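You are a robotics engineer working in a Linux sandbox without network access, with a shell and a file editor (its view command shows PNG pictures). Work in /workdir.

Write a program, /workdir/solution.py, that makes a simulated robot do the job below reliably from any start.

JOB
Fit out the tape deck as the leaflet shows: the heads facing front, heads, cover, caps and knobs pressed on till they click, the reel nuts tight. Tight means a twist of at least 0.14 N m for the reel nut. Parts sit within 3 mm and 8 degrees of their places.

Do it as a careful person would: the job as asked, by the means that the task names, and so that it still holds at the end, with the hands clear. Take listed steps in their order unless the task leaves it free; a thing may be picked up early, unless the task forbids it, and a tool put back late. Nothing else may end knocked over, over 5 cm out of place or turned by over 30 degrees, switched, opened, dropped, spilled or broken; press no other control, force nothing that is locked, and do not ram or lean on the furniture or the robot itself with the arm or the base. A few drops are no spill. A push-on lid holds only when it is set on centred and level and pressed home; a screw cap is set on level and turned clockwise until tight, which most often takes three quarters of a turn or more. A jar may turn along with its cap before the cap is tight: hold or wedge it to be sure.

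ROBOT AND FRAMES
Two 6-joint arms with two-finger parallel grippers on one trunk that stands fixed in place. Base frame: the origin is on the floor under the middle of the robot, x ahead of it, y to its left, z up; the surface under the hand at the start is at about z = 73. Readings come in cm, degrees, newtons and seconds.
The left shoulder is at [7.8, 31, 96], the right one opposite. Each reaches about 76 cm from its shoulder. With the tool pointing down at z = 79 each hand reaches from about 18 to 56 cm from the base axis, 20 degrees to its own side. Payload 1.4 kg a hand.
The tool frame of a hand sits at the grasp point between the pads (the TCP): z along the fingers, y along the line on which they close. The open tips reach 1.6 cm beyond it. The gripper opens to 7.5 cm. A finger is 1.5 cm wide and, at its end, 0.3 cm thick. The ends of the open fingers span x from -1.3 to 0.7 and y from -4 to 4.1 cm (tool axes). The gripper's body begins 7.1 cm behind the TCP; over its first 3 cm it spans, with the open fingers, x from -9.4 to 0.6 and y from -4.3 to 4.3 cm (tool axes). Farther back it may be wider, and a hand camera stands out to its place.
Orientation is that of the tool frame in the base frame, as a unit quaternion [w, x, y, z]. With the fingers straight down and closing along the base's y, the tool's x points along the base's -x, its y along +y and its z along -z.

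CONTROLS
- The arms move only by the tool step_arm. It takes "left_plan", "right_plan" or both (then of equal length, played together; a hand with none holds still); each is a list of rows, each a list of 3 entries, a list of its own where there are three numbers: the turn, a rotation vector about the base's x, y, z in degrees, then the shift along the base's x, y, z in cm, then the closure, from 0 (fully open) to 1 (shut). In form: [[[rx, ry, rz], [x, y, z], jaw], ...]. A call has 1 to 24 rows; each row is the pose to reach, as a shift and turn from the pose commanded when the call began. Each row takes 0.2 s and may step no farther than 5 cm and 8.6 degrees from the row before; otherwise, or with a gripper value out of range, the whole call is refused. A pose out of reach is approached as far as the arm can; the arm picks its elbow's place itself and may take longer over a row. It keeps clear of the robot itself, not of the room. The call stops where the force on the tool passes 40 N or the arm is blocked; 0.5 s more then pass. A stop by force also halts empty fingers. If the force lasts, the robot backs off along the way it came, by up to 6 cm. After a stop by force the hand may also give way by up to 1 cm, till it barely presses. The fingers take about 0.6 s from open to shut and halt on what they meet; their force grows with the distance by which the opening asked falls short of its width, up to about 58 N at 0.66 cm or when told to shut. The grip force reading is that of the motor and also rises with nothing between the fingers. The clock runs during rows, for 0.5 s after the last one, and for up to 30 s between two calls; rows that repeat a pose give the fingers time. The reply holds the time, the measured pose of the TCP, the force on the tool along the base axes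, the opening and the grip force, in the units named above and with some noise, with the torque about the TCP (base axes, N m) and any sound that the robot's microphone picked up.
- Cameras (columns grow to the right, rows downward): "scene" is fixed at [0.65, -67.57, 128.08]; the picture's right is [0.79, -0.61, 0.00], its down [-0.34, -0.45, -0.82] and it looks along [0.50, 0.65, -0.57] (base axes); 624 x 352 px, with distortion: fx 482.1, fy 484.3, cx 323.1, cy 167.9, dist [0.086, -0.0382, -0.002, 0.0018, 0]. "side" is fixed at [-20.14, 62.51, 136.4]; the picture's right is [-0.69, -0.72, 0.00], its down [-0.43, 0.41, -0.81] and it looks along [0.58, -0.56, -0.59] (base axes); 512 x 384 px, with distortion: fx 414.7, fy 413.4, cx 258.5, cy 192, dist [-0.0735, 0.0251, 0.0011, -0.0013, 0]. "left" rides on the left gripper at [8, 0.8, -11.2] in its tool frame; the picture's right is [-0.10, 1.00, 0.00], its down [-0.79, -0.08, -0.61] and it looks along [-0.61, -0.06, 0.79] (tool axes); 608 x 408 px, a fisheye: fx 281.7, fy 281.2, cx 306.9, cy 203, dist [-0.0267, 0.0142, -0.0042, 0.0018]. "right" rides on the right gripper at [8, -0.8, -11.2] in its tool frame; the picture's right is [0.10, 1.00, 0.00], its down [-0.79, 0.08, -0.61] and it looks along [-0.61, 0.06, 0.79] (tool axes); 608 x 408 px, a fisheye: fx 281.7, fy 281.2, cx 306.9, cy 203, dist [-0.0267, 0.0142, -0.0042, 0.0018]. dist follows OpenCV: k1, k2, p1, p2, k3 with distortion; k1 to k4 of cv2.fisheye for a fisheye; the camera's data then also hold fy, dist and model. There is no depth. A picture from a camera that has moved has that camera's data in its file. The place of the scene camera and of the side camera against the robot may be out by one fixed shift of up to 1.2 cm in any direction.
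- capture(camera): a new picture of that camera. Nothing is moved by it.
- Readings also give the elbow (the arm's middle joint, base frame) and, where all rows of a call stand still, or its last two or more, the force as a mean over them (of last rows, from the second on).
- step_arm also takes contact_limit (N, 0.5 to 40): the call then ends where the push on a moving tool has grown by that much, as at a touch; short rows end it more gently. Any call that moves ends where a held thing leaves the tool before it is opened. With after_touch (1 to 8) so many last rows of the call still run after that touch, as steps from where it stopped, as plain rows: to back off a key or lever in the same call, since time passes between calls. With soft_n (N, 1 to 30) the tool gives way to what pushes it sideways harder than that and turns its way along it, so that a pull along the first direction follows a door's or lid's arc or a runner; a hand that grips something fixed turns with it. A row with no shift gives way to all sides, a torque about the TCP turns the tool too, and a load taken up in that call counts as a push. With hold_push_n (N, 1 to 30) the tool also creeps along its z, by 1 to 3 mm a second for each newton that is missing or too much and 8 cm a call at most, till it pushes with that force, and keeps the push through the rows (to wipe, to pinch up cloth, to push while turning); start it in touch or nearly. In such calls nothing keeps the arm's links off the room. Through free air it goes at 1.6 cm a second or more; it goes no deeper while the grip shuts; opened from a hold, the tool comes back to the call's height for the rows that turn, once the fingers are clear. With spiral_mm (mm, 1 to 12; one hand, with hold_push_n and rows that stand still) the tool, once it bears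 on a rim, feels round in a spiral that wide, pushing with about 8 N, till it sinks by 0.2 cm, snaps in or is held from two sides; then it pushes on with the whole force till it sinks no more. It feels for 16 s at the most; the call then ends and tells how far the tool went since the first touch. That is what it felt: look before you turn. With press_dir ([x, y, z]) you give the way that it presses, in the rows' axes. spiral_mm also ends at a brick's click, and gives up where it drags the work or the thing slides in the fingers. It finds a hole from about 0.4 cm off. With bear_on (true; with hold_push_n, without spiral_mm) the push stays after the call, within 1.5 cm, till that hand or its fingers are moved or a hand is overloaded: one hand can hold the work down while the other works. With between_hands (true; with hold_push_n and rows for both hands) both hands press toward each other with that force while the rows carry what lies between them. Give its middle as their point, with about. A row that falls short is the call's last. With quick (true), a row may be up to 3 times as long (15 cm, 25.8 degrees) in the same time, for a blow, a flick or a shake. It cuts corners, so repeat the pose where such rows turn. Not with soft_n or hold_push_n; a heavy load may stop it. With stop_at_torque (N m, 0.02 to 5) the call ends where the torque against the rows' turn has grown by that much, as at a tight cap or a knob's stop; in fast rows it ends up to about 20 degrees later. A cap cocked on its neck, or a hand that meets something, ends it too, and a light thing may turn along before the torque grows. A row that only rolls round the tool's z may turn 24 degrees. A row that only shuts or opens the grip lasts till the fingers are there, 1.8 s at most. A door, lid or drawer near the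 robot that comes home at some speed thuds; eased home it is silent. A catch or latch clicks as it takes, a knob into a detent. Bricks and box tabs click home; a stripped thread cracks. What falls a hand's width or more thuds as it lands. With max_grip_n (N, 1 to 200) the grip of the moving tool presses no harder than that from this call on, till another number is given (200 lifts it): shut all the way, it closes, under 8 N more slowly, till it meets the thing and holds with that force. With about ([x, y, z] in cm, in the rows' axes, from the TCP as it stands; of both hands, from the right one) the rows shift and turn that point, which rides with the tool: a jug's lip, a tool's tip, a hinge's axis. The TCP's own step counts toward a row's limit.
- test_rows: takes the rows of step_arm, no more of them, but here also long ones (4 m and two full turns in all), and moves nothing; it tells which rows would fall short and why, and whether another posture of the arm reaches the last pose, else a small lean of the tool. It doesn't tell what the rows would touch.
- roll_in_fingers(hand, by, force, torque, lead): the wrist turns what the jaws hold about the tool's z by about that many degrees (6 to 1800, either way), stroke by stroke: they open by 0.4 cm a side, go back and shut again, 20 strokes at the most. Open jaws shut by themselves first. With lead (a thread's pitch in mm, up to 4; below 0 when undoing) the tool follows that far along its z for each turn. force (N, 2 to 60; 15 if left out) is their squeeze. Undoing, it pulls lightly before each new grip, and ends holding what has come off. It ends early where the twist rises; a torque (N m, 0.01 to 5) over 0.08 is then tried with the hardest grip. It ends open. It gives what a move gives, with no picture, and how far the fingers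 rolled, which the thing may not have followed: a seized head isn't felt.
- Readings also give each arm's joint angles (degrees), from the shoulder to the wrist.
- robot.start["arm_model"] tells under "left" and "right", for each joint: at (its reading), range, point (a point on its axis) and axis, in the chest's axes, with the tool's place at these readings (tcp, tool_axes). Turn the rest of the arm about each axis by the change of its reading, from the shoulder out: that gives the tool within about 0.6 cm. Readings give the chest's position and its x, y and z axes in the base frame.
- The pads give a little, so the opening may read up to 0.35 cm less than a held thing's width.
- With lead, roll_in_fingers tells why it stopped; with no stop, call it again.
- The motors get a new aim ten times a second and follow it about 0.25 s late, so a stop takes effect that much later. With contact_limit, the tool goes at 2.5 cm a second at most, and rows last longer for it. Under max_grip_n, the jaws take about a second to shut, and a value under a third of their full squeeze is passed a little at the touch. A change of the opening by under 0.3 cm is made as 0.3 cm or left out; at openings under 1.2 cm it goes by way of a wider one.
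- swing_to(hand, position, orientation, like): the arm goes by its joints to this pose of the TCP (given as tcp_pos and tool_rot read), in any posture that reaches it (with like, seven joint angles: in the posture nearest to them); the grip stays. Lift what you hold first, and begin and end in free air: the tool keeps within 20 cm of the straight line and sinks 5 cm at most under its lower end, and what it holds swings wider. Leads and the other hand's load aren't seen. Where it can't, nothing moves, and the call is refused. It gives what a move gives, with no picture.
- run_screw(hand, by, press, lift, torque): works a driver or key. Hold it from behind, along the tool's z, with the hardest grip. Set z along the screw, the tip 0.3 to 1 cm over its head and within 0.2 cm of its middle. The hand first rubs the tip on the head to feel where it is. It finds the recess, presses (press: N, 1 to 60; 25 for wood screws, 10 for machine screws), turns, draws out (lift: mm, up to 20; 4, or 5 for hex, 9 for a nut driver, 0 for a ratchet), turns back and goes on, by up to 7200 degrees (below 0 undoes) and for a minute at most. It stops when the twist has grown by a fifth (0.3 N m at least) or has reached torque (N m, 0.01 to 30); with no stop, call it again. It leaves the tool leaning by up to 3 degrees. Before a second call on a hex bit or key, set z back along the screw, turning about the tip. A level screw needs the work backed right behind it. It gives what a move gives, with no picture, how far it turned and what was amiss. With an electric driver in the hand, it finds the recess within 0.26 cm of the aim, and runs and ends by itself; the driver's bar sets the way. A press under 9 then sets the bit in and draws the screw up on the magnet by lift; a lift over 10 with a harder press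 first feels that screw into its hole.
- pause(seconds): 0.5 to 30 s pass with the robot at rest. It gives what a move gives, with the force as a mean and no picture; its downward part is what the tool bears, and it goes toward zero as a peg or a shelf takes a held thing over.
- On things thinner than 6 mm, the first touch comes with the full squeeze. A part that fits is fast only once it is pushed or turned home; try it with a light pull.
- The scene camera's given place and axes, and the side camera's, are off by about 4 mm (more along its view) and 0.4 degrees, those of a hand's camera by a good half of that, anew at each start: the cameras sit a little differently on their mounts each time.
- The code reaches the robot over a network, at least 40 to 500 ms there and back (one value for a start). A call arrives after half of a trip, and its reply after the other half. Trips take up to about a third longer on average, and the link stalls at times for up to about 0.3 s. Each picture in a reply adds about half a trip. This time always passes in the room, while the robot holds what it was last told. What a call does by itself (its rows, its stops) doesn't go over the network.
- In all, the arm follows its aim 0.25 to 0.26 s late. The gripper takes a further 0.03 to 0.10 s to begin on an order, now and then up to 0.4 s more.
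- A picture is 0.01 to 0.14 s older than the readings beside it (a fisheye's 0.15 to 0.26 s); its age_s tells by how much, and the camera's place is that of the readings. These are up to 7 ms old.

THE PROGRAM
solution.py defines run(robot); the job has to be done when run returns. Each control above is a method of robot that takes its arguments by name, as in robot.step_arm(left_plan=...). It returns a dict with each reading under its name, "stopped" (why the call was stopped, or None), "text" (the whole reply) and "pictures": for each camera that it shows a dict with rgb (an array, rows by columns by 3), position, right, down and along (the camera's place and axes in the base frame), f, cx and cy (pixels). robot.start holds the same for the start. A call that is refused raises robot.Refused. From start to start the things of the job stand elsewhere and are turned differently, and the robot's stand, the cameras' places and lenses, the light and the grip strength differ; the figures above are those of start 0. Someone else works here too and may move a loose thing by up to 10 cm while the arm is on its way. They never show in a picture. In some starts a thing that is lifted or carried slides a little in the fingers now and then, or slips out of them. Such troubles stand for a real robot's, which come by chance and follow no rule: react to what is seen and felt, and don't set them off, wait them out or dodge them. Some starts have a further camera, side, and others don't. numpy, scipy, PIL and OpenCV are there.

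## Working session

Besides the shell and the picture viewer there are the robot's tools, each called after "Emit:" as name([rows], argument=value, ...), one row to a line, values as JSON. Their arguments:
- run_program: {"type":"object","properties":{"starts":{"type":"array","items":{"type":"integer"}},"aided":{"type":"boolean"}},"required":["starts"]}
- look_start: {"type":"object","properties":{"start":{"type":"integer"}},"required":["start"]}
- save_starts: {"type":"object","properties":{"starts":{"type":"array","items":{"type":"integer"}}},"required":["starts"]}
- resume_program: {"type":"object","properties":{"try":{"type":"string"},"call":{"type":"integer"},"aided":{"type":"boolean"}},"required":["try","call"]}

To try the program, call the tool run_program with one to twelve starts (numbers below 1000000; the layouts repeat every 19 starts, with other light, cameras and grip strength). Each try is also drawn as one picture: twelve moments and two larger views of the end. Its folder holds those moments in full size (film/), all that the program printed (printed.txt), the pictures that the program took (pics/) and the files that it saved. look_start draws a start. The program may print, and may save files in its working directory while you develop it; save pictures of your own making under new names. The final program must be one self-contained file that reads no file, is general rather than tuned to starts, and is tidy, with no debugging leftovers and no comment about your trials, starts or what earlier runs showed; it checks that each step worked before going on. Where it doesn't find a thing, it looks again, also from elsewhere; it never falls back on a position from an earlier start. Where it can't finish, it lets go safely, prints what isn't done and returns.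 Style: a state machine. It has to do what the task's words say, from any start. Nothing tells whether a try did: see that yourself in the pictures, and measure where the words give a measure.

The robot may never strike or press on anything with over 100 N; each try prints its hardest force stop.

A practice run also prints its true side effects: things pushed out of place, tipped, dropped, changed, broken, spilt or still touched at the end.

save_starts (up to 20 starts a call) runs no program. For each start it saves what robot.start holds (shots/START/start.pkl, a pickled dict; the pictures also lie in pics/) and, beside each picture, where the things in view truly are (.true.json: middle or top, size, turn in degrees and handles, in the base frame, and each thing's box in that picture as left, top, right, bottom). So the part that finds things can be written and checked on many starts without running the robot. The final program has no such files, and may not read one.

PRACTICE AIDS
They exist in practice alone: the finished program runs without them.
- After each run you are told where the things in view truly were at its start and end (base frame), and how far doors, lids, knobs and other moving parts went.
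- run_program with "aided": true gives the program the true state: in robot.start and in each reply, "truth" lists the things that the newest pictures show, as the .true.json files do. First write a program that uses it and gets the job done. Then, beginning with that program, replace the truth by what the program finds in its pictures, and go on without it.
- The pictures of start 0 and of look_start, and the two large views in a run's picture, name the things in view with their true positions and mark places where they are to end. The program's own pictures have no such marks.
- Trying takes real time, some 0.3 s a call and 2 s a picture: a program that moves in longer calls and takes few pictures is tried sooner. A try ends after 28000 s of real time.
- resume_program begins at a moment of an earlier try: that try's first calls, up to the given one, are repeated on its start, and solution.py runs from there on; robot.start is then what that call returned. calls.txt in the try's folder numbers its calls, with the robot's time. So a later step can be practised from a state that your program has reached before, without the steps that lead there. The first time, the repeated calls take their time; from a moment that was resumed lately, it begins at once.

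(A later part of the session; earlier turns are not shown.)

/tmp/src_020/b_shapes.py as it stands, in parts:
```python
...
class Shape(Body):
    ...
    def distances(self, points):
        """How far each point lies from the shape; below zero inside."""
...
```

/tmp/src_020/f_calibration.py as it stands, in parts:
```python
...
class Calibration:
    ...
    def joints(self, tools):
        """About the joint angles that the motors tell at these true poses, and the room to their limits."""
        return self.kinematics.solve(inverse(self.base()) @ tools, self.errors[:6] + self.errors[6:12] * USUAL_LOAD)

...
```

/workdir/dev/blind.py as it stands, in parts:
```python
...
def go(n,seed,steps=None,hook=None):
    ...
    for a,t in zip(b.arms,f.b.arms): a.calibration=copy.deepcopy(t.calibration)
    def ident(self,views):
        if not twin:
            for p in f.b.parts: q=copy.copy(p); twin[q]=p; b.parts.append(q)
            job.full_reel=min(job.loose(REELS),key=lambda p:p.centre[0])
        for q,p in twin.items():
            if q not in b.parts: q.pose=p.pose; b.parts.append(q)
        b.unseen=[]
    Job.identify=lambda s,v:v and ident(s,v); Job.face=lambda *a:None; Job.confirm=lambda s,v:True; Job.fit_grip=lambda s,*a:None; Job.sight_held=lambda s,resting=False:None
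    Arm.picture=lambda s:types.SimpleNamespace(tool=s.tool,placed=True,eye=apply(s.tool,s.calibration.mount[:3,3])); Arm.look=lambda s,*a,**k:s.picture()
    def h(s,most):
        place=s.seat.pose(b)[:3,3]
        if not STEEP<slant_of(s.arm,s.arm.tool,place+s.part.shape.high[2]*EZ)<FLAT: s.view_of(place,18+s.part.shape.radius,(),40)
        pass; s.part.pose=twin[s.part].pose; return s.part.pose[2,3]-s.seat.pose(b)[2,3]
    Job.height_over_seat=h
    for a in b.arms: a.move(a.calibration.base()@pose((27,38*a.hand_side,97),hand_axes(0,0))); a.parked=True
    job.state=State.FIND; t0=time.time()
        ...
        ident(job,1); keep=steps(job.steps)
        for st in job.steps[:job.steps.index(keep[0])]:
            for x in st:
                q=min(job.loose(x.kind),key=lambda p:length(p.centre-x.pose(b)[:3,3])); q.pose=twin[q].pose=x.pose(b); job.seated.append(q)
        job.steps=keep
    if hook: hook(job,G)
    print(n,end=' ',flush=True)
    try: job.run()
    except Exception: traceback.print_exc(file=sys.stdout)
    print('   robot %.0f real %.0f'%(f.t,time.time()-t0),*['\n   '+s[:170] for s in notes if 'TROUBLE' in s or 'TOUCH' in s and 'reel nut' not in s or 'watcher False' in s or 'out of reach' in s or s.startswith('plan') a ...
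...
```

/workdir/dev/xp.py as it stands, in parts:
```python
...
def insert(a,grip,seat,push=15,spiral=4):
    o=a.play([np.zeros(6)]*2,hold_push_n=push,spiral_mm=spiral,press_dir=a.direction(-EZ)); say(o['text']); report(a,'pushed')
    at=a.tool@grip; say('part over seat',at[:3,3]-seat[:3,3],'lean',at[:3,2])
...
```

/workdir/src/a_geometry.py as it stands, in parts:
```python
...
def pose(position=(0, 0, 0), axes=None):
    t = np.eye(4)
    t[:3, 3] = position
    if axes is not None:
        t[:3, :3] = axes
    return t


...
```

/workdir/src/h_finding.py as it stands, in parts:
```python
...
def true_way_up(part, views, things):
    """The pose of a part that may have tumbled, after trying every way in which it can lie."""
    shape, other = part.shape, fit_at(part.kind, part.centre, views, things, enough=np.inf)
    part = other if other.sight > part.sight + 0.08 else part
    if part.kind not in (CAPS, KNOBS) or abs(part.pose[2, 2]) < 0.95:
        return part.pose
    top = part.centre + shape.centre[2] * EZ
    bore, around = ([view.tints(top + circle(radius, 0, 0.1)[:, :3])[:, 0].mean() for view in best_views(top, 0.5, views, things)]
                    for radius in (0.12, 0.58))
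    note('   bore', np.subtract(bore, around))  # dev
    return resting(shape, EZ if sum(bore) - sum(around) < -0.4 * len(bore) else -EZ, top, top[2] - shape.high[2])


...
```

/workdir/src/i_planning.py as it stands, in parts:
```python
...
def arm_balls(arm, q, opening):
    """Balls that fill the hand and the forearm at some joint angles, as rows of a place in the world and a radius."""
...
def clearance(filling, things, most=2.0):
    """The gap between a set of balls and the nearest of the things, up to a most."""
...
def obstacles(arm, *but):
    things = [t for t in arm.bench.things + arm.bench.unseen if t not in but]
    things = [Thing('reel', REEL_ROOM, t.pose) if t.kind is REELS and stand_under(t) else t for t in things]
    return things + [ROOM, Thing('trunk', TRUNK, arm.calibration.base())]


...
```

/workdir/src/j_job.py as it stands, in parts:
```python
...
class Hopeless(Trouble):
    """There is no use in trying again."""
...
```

```bash
cd /workdir/dev; sed -i 's/< -0.4 \* len(bore)/< -0.25 * len(bore)/' ../src/h_finding.py; sed -i "s/Job.fit_grip=lambda s,\*a:None/Job.fit_grip=lambda s,*a:s.grip_fits.append(.5)/" blind.py; (time python blind.py "s[7:]" 1 12 5 17 3 4 9 0 1 2 6) > /tmp/b1.txt 2>&1 & (time python blind.py "s[7:]" 1 8 15 10 11 13 14 7 16 18) > /tmp/b2.txt 2>&1; wait; cat /tmp/b1.txt /tmp/b2.txt | cut -c1-200; grep -h "arc" ../runs/blind*/log.txt | sort | uniq -c
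```

```text
12 Traceback (most recent call last):
  File "/workdir/dev/blind.py", line 40, in go
    try: job.run()
         ~~~~~~~^^
  File "/workdir/src/j_job.py", line 71, in run
    self.state = getattr(self, self.state.value)()
                 ~~~~~~~~~~~~~~~~~~~~~~~~~~~~~~~^^
  File "/workdir/src/j_job.py", line 356, in pick
    return self.lift(grip)
           ~~~~~~~~~^^^^^^
  File "/workdir/src/j_job.py", line 376, in lift
    self.shift(arm, self.leg.start.loaded_way, pace=0.4, max_grip_n=self.squeeze())
    ~~~~~~~~~~^^^^^^^^^^^^^^^^^^^^^^^^^^^^^^^^^^^^^^^^^^^^^^^^^^^^^^^^^^^^^^^^^^^^^
  File "/workdir/src/j_job.py", line 143, in shift
    return arm.move(*[pose(step) @ tool for step in way], **options)
           ~~~~~~~~^^^^^^^^^^^^^^^^^^^^^^^^^^^^^^^^^^^^^^^^^^^^^^^^^
  File "/workdir/src/g_arm.py", line 95, in move
    return self.follow(path[not wait:], path[0], **options)
           ~~~~~~~~~~~^^^^^^^^^^^^^^^^^^^^^^^^^^^^^^^^^^^^^
  File "/workdir/src/g_arm.py", line 77, in follow
    reply = self.play(rows[:count], **options)
  File "/workdir/src/g_arm.py", line 68, in play
    self.note(self.robot.step_arm(**{f'{self.side}_plan': plan}, **options))
              ~~~~~~~~~~~~~~~~~~~^^^^^^^^^^^^^^^^^^^^^^^^^^^^^^^^^^^^^^^^^^
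  File "/workdir/dev/fake.py", line 114, in step_arm
    up=max(0,s.contact(a)); a.reading=a.calibration.reading(pose(up*EZ)@a.tool) if up else want
             ~~~~~~~~~^^^
  File "/workdir/dev/fake.py", line 87, in contact
    sk=apply(p.pose,p.shape.skin); return (floor_heights(sk,s.b.deck)-sk[:,2]).max()
                                           ~~~~~~~~~~~~~^^^^^^^^^^^^^
  File "/workdir/src/h_finding.py", line 14, in floor_heights
    on_deck = (abs(apply(inverse(things[0].pose), points)[..., :2]) < DECK.high[:2]).all(-1)
                                 ~~~~~~^^^
TypeError: 'Thing' object is not subscriptable
   robot 14 real 2 
   plan reel 11.30 ((left 1.20 h152 t14 c0.4 [-35.   8.] h106 t4 c2.4 )) 
   FAKE TOUCH left deck -0.32 
   FAKE TOUCH left knob -1.13
5 Traceback (most recent call last):
  File "/workdir/dev/blind.py", line 40, in go
    try: job.run()
         ~~~~~~~^^
  File "/workdir/src/j_job.py", line 71, in run
    self.state = getattr(self, self.state.value)()
                 ~~~~~~~~~~~~~~~~~~~~~~~~~~~~~~~^^
  File "/workdir/src/j_job.py", line 356, in pick
    return self.lift(grip)
           ~~~~~~~~~^^^^^^
  File "/workdir/src/j_job.py", line 376, in lift
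    self.shift(arm, self.leg.start.loaded_way, pace=0.4, max_grip_n=self.squeeze())
    ~~~~~~~~~~^^^^^^^^^^^^^^^^^^^^^^^^^^^^^^^^^^^^^^^^^^^^^^^^^^^^^^^^^^^^^^^^^^^^^
  File "/workdir/src/j_job.py", line 143, in shift
    return arm.move(*[pose(step) @ tool for step in way], **options)
           ~~~~~~~~^^^^^^^^^^^^^^^^^^^^^^^^^^^^^^^^^^^^^^^^^^^^^^^^^
  File "/workdir/src/g_arm.py", line 95, in move
    return self.follow(path[not wait:], path[0], **options)
           ~~~~~~~~~~~^^^^^^^^^^^^^^^^^^^^^^^^^^^^^^^^^^^^^
  File "/workdir/src/g_arm.py", line 77, in follow
    reply = self.play(rows[:count], **options)
  File "/workdir/src/g_arm.py", line 68, in play
    self.note(self.robot.step_arm(**{f'{self.side}_plan': plan}, **options))
              ~~~~~~~~~~~~~~~~~~~^^^^^^^^^^^^^^^^^^^^^^^^^^^^^^^^^^^^^^^^^^
  File "/workdir/dev/fake.py", line 114, in step_arm
    up=max(0,s.contact(a)); a.reading=a.calibration.reading(pose(up*EZ)@a.tool) if up else want
             ~~~~~~~~~^^^
  File "/workdir/dev/fake.py", line 87, in contact
    sk=apply(p.pose,p.shape.skin); return (floor_heights(sk,s.b.deck)-sk[:,2]).max()
                                           ~~~~~~~~~~~~~^^^^^^^^^^^^^
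  File "/workdir/src/h_finding.py", line 14, in floor_heights
    on_deck = (abs(apply(inverse(things[0].pose), points)[..., :2]) < DECK.high[:2]).all(-1)
                                 ~~~~~~^^^
TypeError: 'Thing' object is not subscriptable
   robot 19 real 2
17 Traceback (most recent call last):
  File "/workdir/dev/blind.py", line 40, in go
    try: job.run()
         ~~~~~~~^^
  File "/workdir/src/j_job.py", line 71, in run
    self.state = getattr(self, self.state.value)()
                 ~~~~~~~~~~~~~~~~~~~~~~~~~~~~~~~^^
  File "/workdir/src/j_job.py", line 356, in pick
    return self.lift(grip)
           ~~~~~~~~~^^^^^^
  File "/workdir/src/j_job.py", line 376, in lift
    self.shift(arm, self.leg.start.loaded_way, pace=0.4, max_grip_n=self.squeeze())
    ~~~~~~~~~~^^^^^^^^^^^^^^^^^^^^^^^^^^^^^^^^^^^^^^^^^^^^^^^^^^^^^^^^^^^^^^^^^^^^^
  File "/workdir/src/j_job.py", line 143, in shift
    return arm.move(*[pose(step) @ tool for step in way], **options)
           ~~~~~~~~^^^^^^^^^^^^^^^^^^^^^^^^^^^^^^^^^^^^^^^^^^^^^^^^^
  File "/workdir/src/g_arm.py", line 95, in move
    return self.follow(path[not wait:], path[0], **options)
           ~~~~~~~~~~~^^^^^^^^^^^^^^^^^^^^^^^^^^^^^^^^^^^^^
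  File "/workdir/src/g_arm.py", line 77, in follow
    reply = self.play(rows[:count], **options)
  File "/workdir/src/g_arm.py", line 68, in play
    self.note(self.robot.step_arm(**{f'{self.side}_plan': plan}, **options))
              ~~~~~~~~~~~~~~~~~~~^^^^^^^^^^^^^^^^^^^^^^^^^^^^^^^^^^^^^^^^^^
  File "/workdir/dev/fake.py", line 114, in step_arm
    up=max(0,s.contact(a)); a.reading=a.calibration.reading(pose(up*EZ)@a.tool) if up else want
             ~~~~~~~~~^^^
  File "/workdir/dev/fake.py", line 87, in contact
    sk=apply(p.pose,p.shape.skin); return (floor_heights(sk,s.b.deck)-sk[:,2]).max()
                                           ~~~~~~~~~~~~~^^^^^^^^^^^^^
  File "/workdir/src/h_finding.py", line 14, in floor_heights
    on_deck = (abs(apply(inverse(things[0].pose), points)[..., :2]) < DECK.high[:2]).all(-1)
                                 ~~~~~~^^^
TypeError: 'Thing' object is not subscriptable
   robot 19 real 2
3 Traceback (most recent call last):
  File "/workdir/dev/blind.py", line 40, in go
    try: job.run()
         ~~~~~~~^^
  File "/workdir/src/j_job.py", line 71, in run
    self.state = getattr(self, self.state.value)()
                 ~~~~~~~~~~~~~~~~~~~~~~~~~~~~~~~^^
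  File "/workdir/src/j_job.py", line 356, in pick
    return self.lift(grip)
           ~~~~~~~~~^^^^^^
  File "/workdir/src/j_job.py", line 376, in lift
    self.shift(arm, self.leg.start.loaded_way, pace=0.4, max_grip_n=self.squeeze())
    ~~~~~~~~~~^^^^^^^^^^^^^^^^^^^^^^^^^^^^^^^^^^^^^^^^^^^^^^^^^^^^^^^^^^^^^^^^^^^^^
  File "/workdir/src/j_job.py", line 143, in shift
    return arm.move(*[pose(step) @ tool for step in way], **options)
           ~~~~~~~~^^^^^^^^^^^^^^^^^^^^^^^^^^^^^^^^^^^^^^^^^^^^^^^^^
  File "/workdir/src/g_arm.py", line 95, in move
    return self.follow(path[not wait:], path[0], **options)
           ~~~~~~~~~~~^^^^^^^^^^^^^^^^^^^^^^^^^^^^^^^^^^^^^
  File "/workdir/src/g_arm.py", line 77, in follow
    reply = self.play(rows[:count], **options)
  File "/workdir/src/g_arm.py", line 68, in play
    self.note(self.robot.step_arm(**{f'{self.side}_plan': plan}, **options))
              ~~~~~~~~~~~~~~~~~~~^^^^^^^^^^^^^^^^^^^^^^^^^^^^^^^^^^^^^^^^^^
  File "/workdir/dev/fake.py", line 114, in step_arm
    up=max(0,s.contact(a)); a.reading=a.calibration.reading(pose(up*EZ)@a.tool) if up else want
             ~~~~~~~~~^^^
  File "/workdir/dev/fake.py", line 87, in contact
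    sk=apply(p.pose,p.shape.skin); return (floor_heights(sk,s.b.deck)-sk[:,2]).max()
                                           ~~~~~~~~~~~~~^^^^^^^^^^^^^
  File "/workdir/src/h_finding.py", line 14, in floor_heights
    on_deck = (abs(apply(inverse(things[0].pose), points)[..., :2]) < DECK.high[:2]).all(-1)
                                 ~~~~~~^^^
TypeError: 'Thing' object is not subscriptable
   robot 15 real 2
4 Traceback (most recent call last):
  File "/workdir/dev/blind.py", line 40, in go
    try: job.run()
         ~~~~~~~^^
  File "/workdir/src/j_job.py", line 71, in run
    self.state = getattr(self, self.state.value)()
                 ~~~~~~~~~~~~~~~~~~~~~~~~~~~~~~~^^
  File "/workdir/src/j_job.py", line 356, in pick
    return self.lift(grip)
           ~~~~~~~~~^^^^^^
  File "/workdir/src/j_job.py", line 376, in lift
    self.shift(arm, self.leg.start.loaded_way, pace=0.4, max_grip_n=self.squeeze())
    ~~~~~~~~~~^^^^^^^^^^^^^^^^^^^^^^^^^^^^^^^^^^^^^^^^^^^^^^^^^^^^^^^^^^^^^^^^^^^^^
  File "/workdir/src/j_job.py", line 143, in shift
    return arm.move(*[pose(step) @ tool for step in way], **options)
           ~~~~~~~~^^^^^^^^^^^^^^^^^^^^^^^^^^^^^^^^^^^^^^^^^^^^^^^^^
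  File "/workdir/src/g_arm.py", line 95, in move
    return self.follow(path[not wait:], path[0], **options)
           ~~~~~~~~~~~^^^^^^^^^^^^^^^^^^^^^^^^^^^^^^^^^^^^^
  File "/workdir/src/g_arm.py", line 77, in follow
    reply = self.play(rows[:count], **options)
  File "/workdir/src/g_arm.py", line 68, in play
    self.note(self.robot.step_arm(**{f'{self.side}_plan': plan}, **options))
              ~~~~~~~~~~~~~~~~~~~^^^^^^^^^^^^^^^^^^^^^^^^^^^^^^^^^^^^^^^^^^
  File "/workdir/dev/fake.py", line 114, in step_arm
    up=max(0,s.contact(a)); a.reading=a.calibration.reading(pose(up*EZ)@a.tool) if up else want
             ~~~~~~~~~^^^
  File "/workdir/dev/fake.py", line 87, in contact
    sk=apply(p.pose,p.shape.skin); return (floor_heights(sk,s.b.deck)-sk[:,2]).max()
                                           ~~~~~~~~~~~~~^^^^^^^^^^^^^
  File "/workdir/src/h_finding.py", line 14, in floor_heights
    on_deck = (abs(apply(inverse(things[0].pose), points)[..., :2]) < DECK.high[:2]).all(-1)
                                 ~~~~~~^^^
TypeError: 'Thing' object is not subscriptable
   robot 19 real 3
9 Traceback (most recent call last):
  File "/workdir/dev/blind.py", line 40, in go
    try: job.run()
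         ~~~~~~~^^
  File "/workdir/src/j_job.py", line 71, in run
    self.state = getattr(self, self.state.value)()
                 ~~~~~~~~~~~~~~~~~~~~~~~~~~~~~~~^^
  File "/workdir/src/j_job.py", line 356, in pick
    return self.lift(grip)
           ~~~~~~~~~^^^^^^
  File "/workdir/src/j_job.py", line 376, in lift
    self.shift(arm, self.leg.start.loaded_way, pace=0.4, max_grip_n=self.squeeze())
    ~~~~~~~~~~^^^^^^^^^^^^^^^^^^^^^^^^^^^^^^^^^^^^^^^^^^^^^^^^^^^^^^^^^^^^^^^^^^^^^
  File "/workdir/src/j_job.py", line 143, in shift
    return arm.move(*[pose(step) @ tool for step in way], **options)
           ~~~~~~~~^^^^^^^^^^^^^^^^^^^^^^^^^^^^^^^^^^^^^^^^^^^^^^^^^
  File "/workdir/src/g_arm.py", line 95, in move
    return self.follow(path[not wait:], path[0], **options)
           ~~~~~~~~~~~^^^^^^^^^^^^^^^^^^^^^^^^^^^^^^^^^^^^^
  File "/workdir/src/g_arm.py", line 77, in follow
    reply = self.play(rows[:count], **options)
  File "/workdir/src/g_arm.py", line 68, in play
    self.note(self.robot.step_arm(**{f'{self.side}_plan': plan}, **options))
              ~~~~~~~~~~~~~~~~~~~^^^^^^^^^^^^^^^^^^^^^^^^^^^^^^^^^^^^^^^^^^
  File "/workdir/dev/fake.py", line 114, in step_arm
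    up=max(0,s.contact(a)); a.reading=a.calibration.reading(pose(up*EZ)@a.tool) if up else want
             ~~~~~~~~~^^^
  File "/workdir/dev/fake.py", line 87, in contact
    sk=apply(p.pose,p.shape.skin); return (floor_heights(sk,s.b.deck)-sk[:,2]).max()
                                           ~~~~~~~~~~~~~^^^^^^^^^^^^^
  File "/workdir/src/h_finding.py", line 14, in floor_heights
    on_deck = (abs(apply(inverse(things[0].pose), points)[..., :2]) < DECK.high[:2]).all(-1)
                                 ~~~~~~^^^
TypeError: 'Thing' object is not subscriptable
   robot 19 real 4
0 Traceback (most recent call last):
  File "/workdir/dev/blind.py", line 40, in go
    try: job.run()
         ~~~~~~~^^
  File "/workdir/src/j_job.py", line 71, in run
    self.state = getattr(self, self.state.value)()
                 ~~~~~~~~~~~~~~~~~~~~~~~~~~~~~~~^^
  File "/workdir/src/j_job.py", line 356, in pick
    return self.lift(grip)
           ~~~~~~~~~^^^^^^
  File "/workdir/src/j_job.py", line 376, in lift
    self.shift(arm, self.leg.start.loaded_way, pace=0.4, max_grip_n=self.squeeze())
    ~~~~~~~~~~^^^^^^^^^^^^^^^^^^^^^^^^^^^^^^^^^^^^^^^^^^^^^^^^^^^^^^^^^^^^^^^^^^^^^
  File "/workdir/src/j_job.py", line 143, in shift
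    return arm.move(*[pose(step) @ tool for step in way], **options)
           ~~~~~~~~^^^^^^^^^^^^^^^^^^^^^^^^^^^^^^^^^^^^^^^^^^^^^^^^^
  File "/workdir/src/g_arm.py", line 95, in move
    return self.follow(path[not wait:], path[0], **options)
           ~~~~~~~~~~~^^^^^^^^^^^^^^^^^^^^^^^^^^^^^^^^^^^^^
  File "/workdir/src/g_arm.py", line 77, in follow
    reply = self.play(rows[:count], **options)
  File "/workdir/src/g_arm.py", line 68, in play
    self.note(self.robot.step_arm(**{f'{self.side}_plan': plan}, **options))
              ~~~~~~~~~~~~~~~~~~~^^^^^^^^^^^^^^^^^^^^^^^^^^^^^^^^^^^^^^^^^^
  File "/workdir/dev/fake.py", line 114, in step_arm
    up=max(0,s.contact(a)); a.reading=a.calibration.reading(pose(up*EZ)@a.tool) if up else want
             ~~~~~~~~~^^^
  File "/workdir/dev/fake.py", line 87, in contact
    sk=apply(p.pose,p.shape.skin); return (floor_heights(sk,s.b.deck)-sk[:,2]).max()
                                           ~~~~~~~~~~~~~^^^^^^^^^^^^^
  File "/workdir/src/h_finding.py", line 14, in floor_heights
    on_deck = (abs(apply(inverse(things[0].pose), points)[..., :2]) < DECK.high[:2]).all(-1)
                                 ~~~~~~^^^
TypeError: 'Thing' object is not subscriptable
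   robot 16 real 2 
   plan reel 6.90 ((left 1.20 h74 t8 c0.1 [-35.   8.] h25 t2 c0.2 ))
1 Traceback (most recent call last):
  File "/workdir/dev/blind.py", line 40, in go
    try: job.run()
         ~~~~~~~^^
  File "/workdir/src/j_job.py", line 71, in run
    self.state = getattr(self, self.state.value)()
                 ~~~~~~~~~~~~~~~~~~~~~~~~~~~~~~~^^
  File "/workdir/src/j_job.py", line 356, in pick
    return self.lift(grip)
           ~~~~~~~~~^^^^^^
  File "/workdir/src/j_job.py", line 376, in lift
    self.shift(arm, self.leg.start.loaded_way, pace=0.4, max_grip_n=self.squeeze())
    ~~~~~~~~~~^^^^^^^^^^^^^^^^^^^^^^^^^^^^^^^^^^^^^^^^^^^^^^^^^^^^^^^^^^^^^^^^^^^^^
  File "/workdir/src/j_job.py", line 143, in shift
    return arm.move(*[pose(step) @ tool for step in way], **options)
           ~~~~~~~~^^^^^^^^^^^^^^^^^^^^^^^^^^^^^^^^^^^^^^^^^^^^^^^^^
  File "/workdir/src/g_arm.py", line 95, in move
    return self.follow(path[not wait:], path[0], **options)
           ~~~~~~~~~~~^^^^^^^^^^^^^^^^^^^^^^^^^^^^^^^^^^^^^
  File "/workdir/src/g_arm.py", line 77, in follow
    reply = self.play(rows[:count], **options)
  File "/workdir/src/g_arm.py", line 68, in play
    self.note(self.robot.step_arm(**{f'{self.side}_plan': plan}, **options))
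              ~~~~~~~~~~~~~~~~~~~^^^^^^^^^^^^^^^^^^^^^^^^^^^^^^^^^^^^^^^^^^
  File "/workdir/dev/fake.py", line 114, in step_arm
    up=max(0,s.contact(a)); a.reading=a.calibration.reading(pose(up*EZ)@a.tool) if up else want
             ~~~~~~~~~^^^
  File "/workdir/dev/fake.py", line 87, in contact
    sk=apply(p.pose,p.shape.skin); return (floor_heights(sk,s.b.deck)-sk[:,2]).max()
< truncated lines 279-407 >
... in lift
    self.shift(arm, self.leg.start.loaded_way, pace=0.4, max_grip_n=self.squeeze())
    ~~~~~~~~~~^^^^^^^^^^^^^^^^^^^^^^^^^^^^^^^^^^^^^^^^^^^^^^^^^^^^^^^^^^^^^^^^^^^^^
  File "/workdir/src/j_job.py", line 143, in shift
    return arm.move(*[pose(step) @ tool for step in way], **options)
           ~~~~~~~~^^^^^^^^^^^^^^^^^^^^^^^^^^^^^^^^^^^^^^^^^^^^^^^^^
  File "/workdir/src/g_arm.py", line 95, in move
    return self.follow(path[not wait:], path[0], **options)
           ~~~~~~~~~~~^^^^^^^^^^^^^^^^^^^^^^^^^^^^^^^^^^^^^
  File "/workdir/src/g_arm.py", line 77, in follow
    reply = self.play(rows[:count], **options)
  File "/workdir/src/g_arm.py", line 68, in play
    self.note(self.robot.step_arm(**{f'{self.side}_plan': plan}, **options))
              ~~~~~~~~~~~~~~~~~~~^^^^^^^^^^^^^^^^^^^^^^^^^^^^^^^^^^^^^^^^^^
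  File "/workdir/dev/fake.py", line 114, in step_arm
    up=max(0,s.contact(a)); a.reading=a.calibration.reading(pose(up*EZ)@a.tool) if up else want
             ~~~~~~~~~^^^
  File "/workdir/dev/fake.py", line 87, in contact
    sk=apply(p.pose,p.shape.skin); return (floor_heights(sk,s.b.deck)-sk[:,2]).max()
                                           ~~~~~~~~~~~~~^^^^^^^^^^^^^
  File "/workdir/src/h_finding.py", line 14, in floor_heights
    on_deck = (abs(apply(inverse(things[0].pose), points)[..., :2]) < DECK.high[:2]).all(-1)
                                 ~~~~~~^^^
TypeError: 'Thing' object is not subscriptable
   robot 19 real 2
10 Traceback (most recent call last):
  File "/workdir/dev/blind.py", line 40, in go
    try: job.run()
         ~~~~~~~^^
  File "/workdir/src/j_job.py", line 71, in run
    self.state = getattr(self, self.state.value)()
                 ~~~~~~~~~~~~~~~~~~~~~~~~~~~~~~~^^
  File "/workdir/src/j_job.py", line 356, in pick
    return self.lift(grip)
           ~~~~~~~~~^^^^^^
  File "/workdir/src/j_job.py", line 376, in lift
    self.shift(arm, self.leg.start.loaded_way, pace=0.4, max_grip_n=self.squeeze())
    ~~~~~~~~~~^^^^^^^^^^^^^^^^^^^^^^^^^^^^^^^^^^^^^^^^^^^^^^^^^^^^^^^^^^^^^^^^^^^^^
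  File "/workdir/src/j_job.py", line 143, in shift
    return arm.move(*[pose(step) @ tool for step in way], **options)
           ~~~~~~~~^^^^^^^^^^^^^^^^^^^^^^^^^^^^^^^^^^^^^^^^^^^^^^^^^
  File "/workdir/src/g_arm.py", line 95, in move
    return self.follow(path[not wait:], path[0], **options)
           ~~~~~~~~~~~^^^^^^^^^^^^^^^^^^^^^^^^^^^^^^^^^^^^^
  File "/workdir/src/g_arm.py", line 77, in follow
    reply = self.play(rows[:count], **options)
  File "/workdir/src/g_arm.py", line 68, in play
    self.note(self.robot.step_arm(**{f'{self.side}_plan': plan}, **options))
              ~~~~~~~~~~~~~~~~~~~^^^^^^^^^^^^^^^^^^^^^^^^^^^^^^^^^^^^^^^^^^
  File "/workdir/dev/fake.py", line 114, in step_arm
    up=max(0,s.contact(a)); a.reading=a.calibration.reading(pose(up*EZ)@a.tool) if up else want
             ~~~~~~~~~^^^
  File "/workdir/dev/fake.py", line 87, in contact
    sk=apply(p.pose,p.shape.skin); return (floor_heights(sk,s.b.deck)-sk[:,2]).max()
                                           ~~~~~~~~~~~~~^^^^^^^^^^^^^
  File "/workdir/src/h_finding.py", line 14, in floor_heights
    on_deck = (abs(apply(inverse(things[0].pose), points)[..., :2]) < DECK.high[:2]).all(-1)
                                 ~~~~~~^^^
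TypeError: 'Thing' object is not subscriptable
   robot 18 real 2 
   plan reel 7.50 ((left 1.20 h74 t14 c0.1 [-35.   8.] h15 t2 c0.3 ))
11 Traceback (most recent call last):
  File "/workdir/dev/blind.py", line 40, in go
    try: job.run()
         ~~~~~~~^^
  File "/workdir/src/j_job.py", line 71, in run
    self.state = getattr(self, self.state.value)()
                 ~~~~~~~~~~~~~~~~~~~~~~~~~~~~~~~^^
  File "/workdir/src/j_job.py", line 356, in pick
    return self.lift(grip)
           ~~~~~~~~~^^^^^^
  File "/workdir/src/j_job.py", line 376, in lift
    self.shift(arm, self.leg.start.loaded_way, pace=0.4, max_grip_n=self.squeeze())
    ~~~~~~~~~~^^^^^^^^^^^^^^^^^^^^^^^^^^^^^^^^^^^^^^^^^^^^^^^^^^^^^^^^^^^^^^^^^^^^^
  File "/workdir/src/j_job.py", line 143, in shift
    return arm.move(*[pose(step) @ tool for step in way], **options)
           ~~~~~~~~^^^^^^^^^^^^^^^^^^^^^^^^^^^^^^^^^^^^^^^^^^^^^^^^^
  File "/workdir/src/g_arm.py", line 95, in move
    return self.follow(path[not wait:], path[0], **options)
           ~~~~~~~~~~~^^^^^^^^^^^^^^^^^^^^^^^^^^^^^^^^^^^^^
  File "/workdir/src/g_arm.py", line 77, in follow
    reply = self.play(rows[:count], **options)
  File "/workdir/src/g_arm.py", line 68, in play
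    self.note(self.robot.step_arm(**{f'{self.side}_plan': plan}, **options))
              ~~~~~~~~~~~~~~~~~~~^^^^^^^^^^^^^^^^^^^^^^^^^^^^^^^^^^^^^^^^^^
  File "/workdir/dev/fake.py", line 114, in step_arm
    up=max(0,s.contact(a)); a.reading=a.calibration.reading(pose(up*EZ)@a.tool) if up else want
             ~~~~~~~~~^^^
  File "/workdir/dev/fake.py", line 87, in contact
    sk=apply(p.pose,p.shape.skin); return (floor_heights(sk,s.b.deck)-sk[:,2]).max()
                                           ~~~~~~~~~~~~~^^^^^^^^^^^^^
  File "/workdir/src/h_finding.py", line 14, in floor_heights
    on_deck = (abs(apply(inverse(things[0].pose), points)[..., :2]) < DECK.high[:2]).all(-1)
                                 ~~~~~~^^^
TypeError: 'Thing' object is not subscriptable
   robot 18 real 1
13 Traceback (most recent call last):
  File "/workdir/dev/blind.py", line 40, in go
    try: job.run()
         ~~~~~~~^^
  File "/workdir/src/j_job.py", line 71, in run
    self.state = getattr(self, self.state.value)()
                 ~~~~~~~~~~~~~~~~~~~~~~~~~~~~~~~^^
  File "/workdir/src/j_job.py", line 356, in pick
    return self.lift(grip)
           ~~~~~~~~~^^^^^^
  File "/workdir/src/j_job.py", line 376, in lift
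    self.shift(arm, self.leg.start.loaded_way, pace=0.4, max_grip_n=self.squeeze())
    ~~~~~~~~~~^^^^^^^^^^^^^^^^^^^^^^^^^^^^^^^^^^^^^^^^^^^^^^^^^^^^^^^^^^^^^^^^^^^^^
  File "/workdir/src/j_job.py", line 143, in shift
    return arm.move(*[pose(step) @ tool for step in way], **options)
           ~~~~~~~~^^^^^^^^^^^^^^^^^^^^^^^^^^^^^^^^^^^^^^^^^^^^^^^^^
  File "/workdir/src/g_arm.py", line 95, in move
    return self.follow(path[not wait:], path[0], **options)
           ~~~~~~~~~~~^^^^^^^^^^^^^^^^^^^^^^^^^^^^^^^^^^^^^
  File "/workdir/src/g_arm.py", line 77, in follow
    reply = self.play(rows[:count], **options)
  File "/workdir/src/g_arm.py", line 68, in play
    self.note(self.robot.step_arm(**{f'{self.side}_plan': plan}, **options))
              ~~~~~~~~~~~~~~~~~~~^^^^^^^^^^^^^^^^^^^^^^^^^^^^^^^^^^^^^^^^^^
  File "/workdir/dev/fake.py", line 114, in step_arm
    up=max(0,s.contact(a)); a.reading=a.calibration.reading(pose(up*EZ)@a.tool) if up else want
             ~~~~~~~~~^^^
  File "/workdir/dev/fake.py", line 87, in contact
    sk=apply(p.pose,p.shape.skin); return (floor_heights(sk,s.b.deck)-sk[:,2]).max()
                                           ~~~~~~~~~~~~~^^^^^^^^^^^^^
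  File "/workdir/src/h_finding.py", line 14, in floor_heights
    on_deck = (abs(apply(inverse(things[0].pose), points)[..., :2]) < DECK.high[:2]).all(-1)
                                 ~~~~~~^^^
TypeError: 'Thing' object is not subscriptable
   robot 16 real 3
14 Traceback (most recent call last):
  File "/workdir/dev/blind.py", line 40, in go
    try: job.run()
         ~~~~~~~^^
  File "/workdir/src/j_job.py", line 71, in run
    self.state = getattr(self, self.state.value)()
                 ~~~~~~~~~~~~~~~~~~~~~~~~~~~~~~~^^
  File "/workdir/src/j_job.py", line 356, in pick
    return self.lift(grip)
           ~~~~~~~~~^^^^^^
  File "/workdir/src/j_job.py", line 376, in lift
    self.shift(arm, self.leg.start.loaded_way, pace=0.4, max_grip_n=self.squeeze())
    ~~~~~~~~~~^^^^^^^^^^^^^^^^^^^^^^^^^^^^^^^^^^^^^^^^^^^^^^^^^^^^^^^^^^^^^^^^^^^^^
  File "/workdir/src/j_job.py", line 143, in shift
    return arm.move(*[pose(step) @ tool for step in way], **options)
           ~~~~~~~~^^^^^^^^^^^^^^^^^^^^^^^^^^^^^^^^^^^^^^^^^^^^^^^^^
  File "/workdir/src/g_arm.py", line 95, in move
    return self.follow(path[not wait:], path[0], **options)
           ~~~~~~~~~~~^^^^^^^^^^^^^^^^^^^^^^^^^^^^^^^^^^^^^
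  File "/workdir/src/g_arm.py", line 77, in follow
    reply = self.play(rows[:count], **options)
  File "/workdir/src/g_arm.py", line 68, in play
    self.note(self.robot.step_arm(**{f'{self.side}_plan': plan}, **options))
              ~~~~~~~~~~~~~~~~~~~^^^^^^^^^^^^^^^^^^^^^^^^^^^^^^^^^^^^^^^^^^
  File "/workdir/dev/fake.py", line 114, in step_arm
    up=max(0,s.contact(a)); a.reading=a.calibration.reading(pose(up*EZ)@a.tool) if up else want
             ~~~~~~~~~^^^
  File "/workdir/dev/fake.py", line 87, in contact
    sk=apply(p.pose,p.shape.skin); return (floor_heights(sk,s.b.deck)-sk[:,2]).max()
                                           ~~~~~~~~~~~~~^^^^^^^^^^^^^
  File "/workdir/src/h_finding.py", line 14, in floor_heights
    on_deck = (abs(apply(inverse(things[0].pose), points)[..., :2]) < DECK.high[:2]).all(-1)
                                 ~~~~~~^^^
TypeError: 'Thing' object is not subscriptable
   robot 17 real 2 
   plan reel 6.90 ((left 1.20 h73 t8 c0.0 [-35.   8.] h25 t2 c0.4 ))
7 Traceback (most recent call last):
  File "/workdir/dev/blind.py", line 40, in go
    try: job.run()
         ~~~~~~~^^
  File "/workdir/src/j_job.py", line 71, in run
    self.state = getattr(self, self.state.value)()
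                 ~~~~~~~~~~~~~~~~~~~~~~~~~~~~~~~^^
  File "/workdir/src/j_job.py", line 356, in pick
    return self.lift(grip)
           ~~~~~~~~~^^^^^^
  File "/workdir/src/j_job.py", line 376, in lift
    self.shift(arm, self.leg.start.loaded_way, pace=0.4, max_grip_n=self.squeeze())
    ~~~~~~~~~~^^^^^^^^^^^^^^^^^^^^^^^^^^^^^^^^^^^^^^^^^^^^^^^^^^^^^^^^^^^^^^^^^^^^^
  File "/workdir/src/j_job.py", line 143, in shift
    return arm.move(*[pose(step) @ tool for step in way], **options)
           ~~~~~~~~^^^^^^^^^^^^^^^^^^^^^^^^^^^^^^^^^^^^^^^^^^^^^^^^^
  File "/workdir/src/g_arm.py", line 95, in move
    return self.follow(path[not wait:], path[0], **options)
           ~~~~~~~~~~~^^^^^^^^^^^^^^^^^^^^^^^^^^^^^^^^^^^^^
  File "/workdir/src/g_arm.py", line 77, in follow
    reply = self.play(rows[:count], **options)
  File "/workdir/src/g_arm.py", line 68, in play
    self.note(self.robot.step_arm(**{f'{self.side}_plan': plan}, **options))
              ~~~~~~~~~~~~~~~~~~~^^^^^^^^^^^^^^^^^^^^^^^^^^^^^^^^^^^^^^^^^^
  File "/workdir/dev/fake.py", line 114, in step_arm
    up=max(0,s.contact(a)); a.reading=a.calibration.reading(pose(up*EZ)@a.tool) if up else want
             ~~~~~~~~~^^^
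  File "/workdir/dev/fake.py", line 87, in contact
    sk=apply(p.pose,p.shape.skin); return (floor_heights(sk,s.b.deck)-sk[:,2]).max()
                                           ~~~~~~~~~~~~~^^^^^^^^^^^^^
  File "/workdir/src/h_finding.py", line 14, in floor_heights
    on_deck = (abs(apply(inverse(things[0].pose), points)[..., :2]) < DECK.high[:2]).all(-1)
                                 ~~~~~~^^^
TypeError: 'Thing' object is not subscriptable
   robot 15 real 2
16 Traceback (most recent call last):
  File "/workdir/dev/blind.py", line 40, in go
    try: job.run()
         ~~~~~~~^^
  File "/workdir/src/j_job.py", line 71, in run
    self.state = getattr(self, self.state.value)()
                 ~~~~~~~~~~~~~~~~~~~~~~~~~~~~~~~^^
  File "/workdir/src/j_job.py", line 356, in pick
    return self.lift(grip)
           ~~~~~~~~~^^^^^^
  File "/workdir/src/j_job.py", line 376, in lift
    self.shift(arm, self.leg.start.loaded_way, pace=0.4, max_grip_n=self.squeeze())
    ~~~~~~~~~~^^^^^^^^^^^^^^^^^^^^^^^^^^^^^^^^^^^^^^^^^^^^^^^^^^^^^^^^^^^^^^^^^^^^^
  File "/workdir/src/j_job.py", line 143, in shift
    return arm.move(*[pose(step) @ tool for step in way], **options)
           ~~~~~~~~^^^^^^^^^^^^^^^^^^^^^^^^^^^^^^^^^^^^^^^^^^^^^^^^^
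  File "/workdir/src/g_arm.py", line 95, in move
    return self.follow(path[not wait:], path[0], **options)
           ~~~~~~~~~~~^^^^^^^^^^^^^^^^^^^^^^^^^^^^^^^^^^^^^
  File "/workdir/src/g_arm.py", line 77, in follow
    reply = self.play(rows[:count], **options)
  File "/workdir/src/g_arm.py", line 68, in play
    self.note(self.robot.step_arm(**{f'{self.side}_plan': plan}, **options))
              ~~~~~~~~~~~~~~~~~~~^^^^^^^^^^^^^^^^^^^^^^^^^^^^^^^^^^^^^^^^^^
  File "/workdir/dev/fake.py", line 114, in step_arm
    up=max(0,s.contact(a)); a.reading=a.calibration.reading(pose(up*EZ)@a.tool) if up else want
             ~~~~~~~~~^^^
  File "/workdir/dev/fake.py", line 87, in contact
    sk=apply(p.pose,p.shape.skin); return (floor_heights(sk,s.b.deck)-sk[:,2]).max()
                                           ~~~~~~~~~~~~~^^^^^^^^^^^^^
  File "/workdir/src/h_finding.py", line 14, in floor_heights
    on_deck = (abs(apply(inverse(things[0].pose), points)[..., :2]) < DECK.high[:2]).all(-1)
                                 ~~~~~~^^^
TypeError: 'Thing' object is not subscriptable
   robot 20 real 3
18 Traceback (most recent call last):
  File "/workdir/dev/blind.py", line 40, in go
    try: job.run()
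         ~~~~~~~^^
  File "/workdir/src/j_job.py", line 71, in run
    self.state = getattr(self, self.state.value)()
                 ~~~~~~~~~~~~~~~~~~~~~~~~~~~~~~~^^
  File "/workdir/src/j_job.py", line 356, in pick
    return self.lift(grip)
           ~~~~~~~~~^^^^^^
  File "/workdir/src/j_job.py", line 376, in lift
    self.shift(arm, self.leg.start.loaded_way, pace=0.4, max_grip_n=self.squeeze())
    ~~~~~~~~~~^^^^^^^^^^^^^^^^^^^^^^^^^^^^^^^^^^^^^^^^^^^^^^^^^^^^^^^^^^^^^^^^^^^^^
  File "/workdir/src/j_job.py", line 143, in shift
    return arm.move(*[pose(step) @ tool for step in way], **options)
           ~~~~~~~~^^^^^^^^^^^^^^^^^^^^^^^^^^^^^^^^^^^^^^^^^^^^^^^^^
  File "/workdir/src/g_arm.py", line 95, in move
    return self.follow(path[not wait:], path[0], **options)
           ~~~~~~~~~~~^^^^^^^^^^^^^^^^^^^^^^^^^^^^^^^^^^^^^
  File "/workdir/src/g_arm.py", line 77, in follow
    reply = self.play(rows[:count], **options)
  File "/workdir/src/g_arm.py", line 68, in play
    self.note(self.robot.step_arm(**{f'{self.side}_plan': plan}, **options))
              ~~~~~~~~~~~~~~~~~~~^^^^^^^^^^^^^^^^^^^^^^^^^^^^^^^^^^^^^^^^^^
  File "/workdir/dev/fake.py", line 114, in step_arm
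    up=max(0,s.contact(a)); a.reading=a.calibration.reading(pose(up*EZ)@a.tool) if up else want
             ~~~~~~~~~^^^
  File "/workdir/dev/fake.py", line 87, in contact
    sk=apply(p.pose,p.shape.skin); return (floor_heights(sk,s.b.deck)-sk[:,2]).max()
                                           ~~~~~~~~~~~~~^^^^^^^^^^^^^
  File "/workdir/src/h_finding.py", line 14, in floor_heights
    on_deck = (abs(apply(inverse(things[0].pose), points)[..., :2]) < DECK.high[:2]).all(-1)
                                 ~~~~~~^^^
TypeError: 'Thing' object is not subscriptable
   robot 20 real 2

real	0m27.340s
user	0m26.624s
sys	0m0.156s
```

```bash
cd /workdir/dev; sed -i 's/floor_heights(sk,s.b.deck)/floor_heights(sk,[s.b.deck])/' fake.py; sed -i 's/traceback.print_exc(file=sys.stdout)/print(traceback.format_exc()[-400:])/' blind.py; grep -n floor_heights fake.py | cut -c1-100; (python blind.py "s[7:]" 1 12 5 17 3 4 9 0 1 2 6) > /tmp/b1.txt 2>&1 & (python blind.py "s[7:]" 1 8 15 10 11 13 14 7 16 18) > /tmp/b2.txt 2>&1; wait; cat /tmp/b1.txt /tmp/b2.txt | cut -c1-150 | head -70
```

```text
87:            sk=apply(p.pose,p.shape.skin); return (floor_heights(sk,[s.b.deck])-sk[:,2]).max()
12 The tape deck is fitted out.
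   robot 471 real 30 
   plan reel 11.30 ((left 1.20 h152 t14 c0.4 [-35.   8.] h106 t4 c2.4 )) 
   FAKE TOUCH left deck -0.32 
   FAKE TOUCH left knob -1.13 
   plan reel 8.30 ((right 1.20 h135 t5 c0.2 [35.  8.] h-179 t4 c0.5 ))
5 The tape deck is fitted out.
   robot 528 real 28
17 The tape deck is fitted out.
   robot 554 real 23 
      watcher False
3 The tape deck is fitted out.
   robot 534 real 23
4 The tape deck is fitted out.
   robot 530 real 25
9 The tape deck is fitted out.
   robot 550 real 23
0 The tape deck is fitted out.
   robot 490 real 32 
   plan reel 6.90 ((left 1.20 h74 t8 c0.1 [-35.   8.] h25 t2 c0.2 ))
1 The tape deck is fitted out.
   robot 505 real 22
2 The tape deck is fitted out.
   robot 489 real 30 
   plan reel 6.80 ((left 1.20 h70 t8 c0.5 [-36.   8.] h25 t2 c0.3 ))
6 The tape deck is fitted out.
   robot 489 real 27 
   plan reel 7.10 ((left 1.20 h70 t8 c0.5 [-36.   8.] h25 t2 c0.5 ))
8 The tape deck is fitted out.
   robot 503 real 42 
   plan reel 7.60 ((left 1.20 h72 t8 c0.1 [-35.   8.] h1 t4 c0.7 )) 
   plan reel 7.00 ((left 1.20 h73 t11 c0.1 [35.  8.] h21 t4 c0.4 ))
15 The tape deck is fitted out.
   robot 526 real 30
10 The tape deck is fitted out.
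   robot 493 real 31 
   plan reel 7.50 ((left 1.20 h74 t14 c0.1 [-35.   8.] h15 t2 c0.3 ))
11 The tape deck is fitted out.
   robot 509 real 37
13 The tape deck is fitted out.
   robot 492 real 22
14 The tape deck is fitted out.
   robot 494 real 30 
   plan reel 6.90 ((left 1.20 h73 t8 c0.0 [-35.   8.] h25 t2 c0.4 ))
7 The tape deck is fitted out.
   robot 533 real 25
16 The tape deck is fitted out.
   robot 528 real 28
18 The tape deck is fitted out.
   robot 511 real 26
```

```bash
cd /workdir/runs; for n in 0 3 5 8 12 15 17; do echo $n $(grep -h "  arc" blind$n/log.txt | sort -u | tr '\n' '|'); done; head -20 blind12/log.txt | cut -c1-150; grep -n "TOUCH" -B3 -A3 ../dev/fake.py | cut -c1-220 | head -30
```

```text
0 arc left 19.60 24 10.00 68.07| arc right 10.27 17 40.00 63.42|
3 arc left 5.33 11 50.00 66.93| arc right 8.00 15 50.00 70.97|
5 arc left 6.67 13 50.00 68.24| arc right 8.00 15 50.00 61.64|
8 arc left 19.60 24 10.00 71.96| arc left 21.00 24 0.00 106.43|
12 arc left 21.00 24 0.00 71.08| arc right 17.33 23 20.00 60.48|
15 arc left 9.33 17 50.00 67.61| arc right 4.80 11 60.00 69.72|
17 arc left 4.00 9 50.00 65.55| arc right 4.80 11 60.00 64.39|
== FIND None t 2.60
== CHOOSE None t 2.60
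== PLAN full reel t 2.60
plan reel 11.30 ((left 1.20 h152 t14 c0.4 [-35.   8.] h106 t4 c2.4 ))
== PICK full reel t 2.60
   swing left 1 True None [.00 .00 .00]
   swing left 3 True None [-.00 -.00 -.00]
FAKE TOUCH left deck -0.32
FAKE TOUCH left reel nut -0.14
FAKE TOUCH left knob -1.13
FAKE TOUCH left reel nut -0.15
   down [-.00 -.00 -.00] [.00 .00 .00] None
FAKE gripped reel -1.13
   shut 1.11 1.20 [-.00 -.00 -.00]
== ENTER full reel t 14.40
   swing left 3 True None [.00 .00 -.00]
   swing right 1 True None [-.00 -.00 .00]
   watcher True
   hover [-.00 -.00 3.2] [.00 .00 -.00]
   peck [-.00 .00 2.0] 2.80 [.00 .00 .00] 
131-            for th in obstacles(a,mine)+other_hand(a):
132-                g=clearance(F,[th],.1)
133-                if mine and th.name!='stand' and not s.seat_of(mine,1.)[0] and th.name!='holder': g=min(g,clearance(balls(apply(mine.pose,mine.shape.skin),0),[th],.1)+.1)
134:                if g<-.12 and s.last_warn!=(th.name,round(g,1)): s.log('FAKE TOUCH',a.side,th.name,g); s.last_warn=th.name,round(g,1)
135-        return s.reply(text=text)
136-if __name__=='__main__':
137-    import runner
```

```bash
cd /workdir/dev; cat > /tmp/d1.py <<'E'
import sys; sys.path.insert(0,'/workdir/dev')
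from blind import *
def hook(job,G):
    def pick(s):
        arm,stop=s.arm,s.leg.start; print(stop.empty_way,stop.opening)
        for sh in [stop.empty_way[1],stop.empty_way[0],.5*stop.empty_way[0],0*EZ]:
            t=pose(sh)@stop.tool; q,room=arm.calibration.joints(t); F=arm_balls(arm,q[0],stop.opening)
            print(np.degrees(q[0]).round(),room.round(1),[(th.name,round(clearance(F,[th]),2),int(np.argmin(th.distances(F[:,:3])-F[:,3]))-len(F)) for th in obstacles(arm,s.part) if clearance(F,[th])<1])
        raise Hopeless('x')
    Job.pick=pick
go(12,1,lambda s:s[7:],hook)
E
python /tmp/d1.py 2>&1 | cut -c1-200 | head
```

```text
12 [array([ 2.66, -1.39, -0.  ]), array([ 2.66, -1.39,  3.5 ])] 4.0
[ 27.  47. 113.  10. 167. -17.] [11.5] []
[ 27.  53. 111.   5. 167. -17.] [11.5] [('deck', np.float64(-0.23), -8), ('reel nut', np.float64(-0.2), -258), ('knob', np.float64(-1.02), -8), ('knob', np.float64(0.56), -8)]
[ 24.  53. 114.  -6. 166. -25.] [11.8] [('deck', np.float64(0.98), -9), ('reel nut', np.float64(-0.2), -258), ('knob', np.float64(0.47), -8)]
[ 22.  53. 116. -15. 165. -34.] [11.1] [('reel nut', np.float64(0.02), -240)]
Not done: full reel, empty reel, left reel nut, right reel nut. The last trouble: x.
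   robot 3 real 1 
   plan reel 11.30 ((left 1.20 h152 t14 c0.4 [-35.   8.] h106 t4 c2.4 )) 
   !! TROUBLE Hopeless('x')
```

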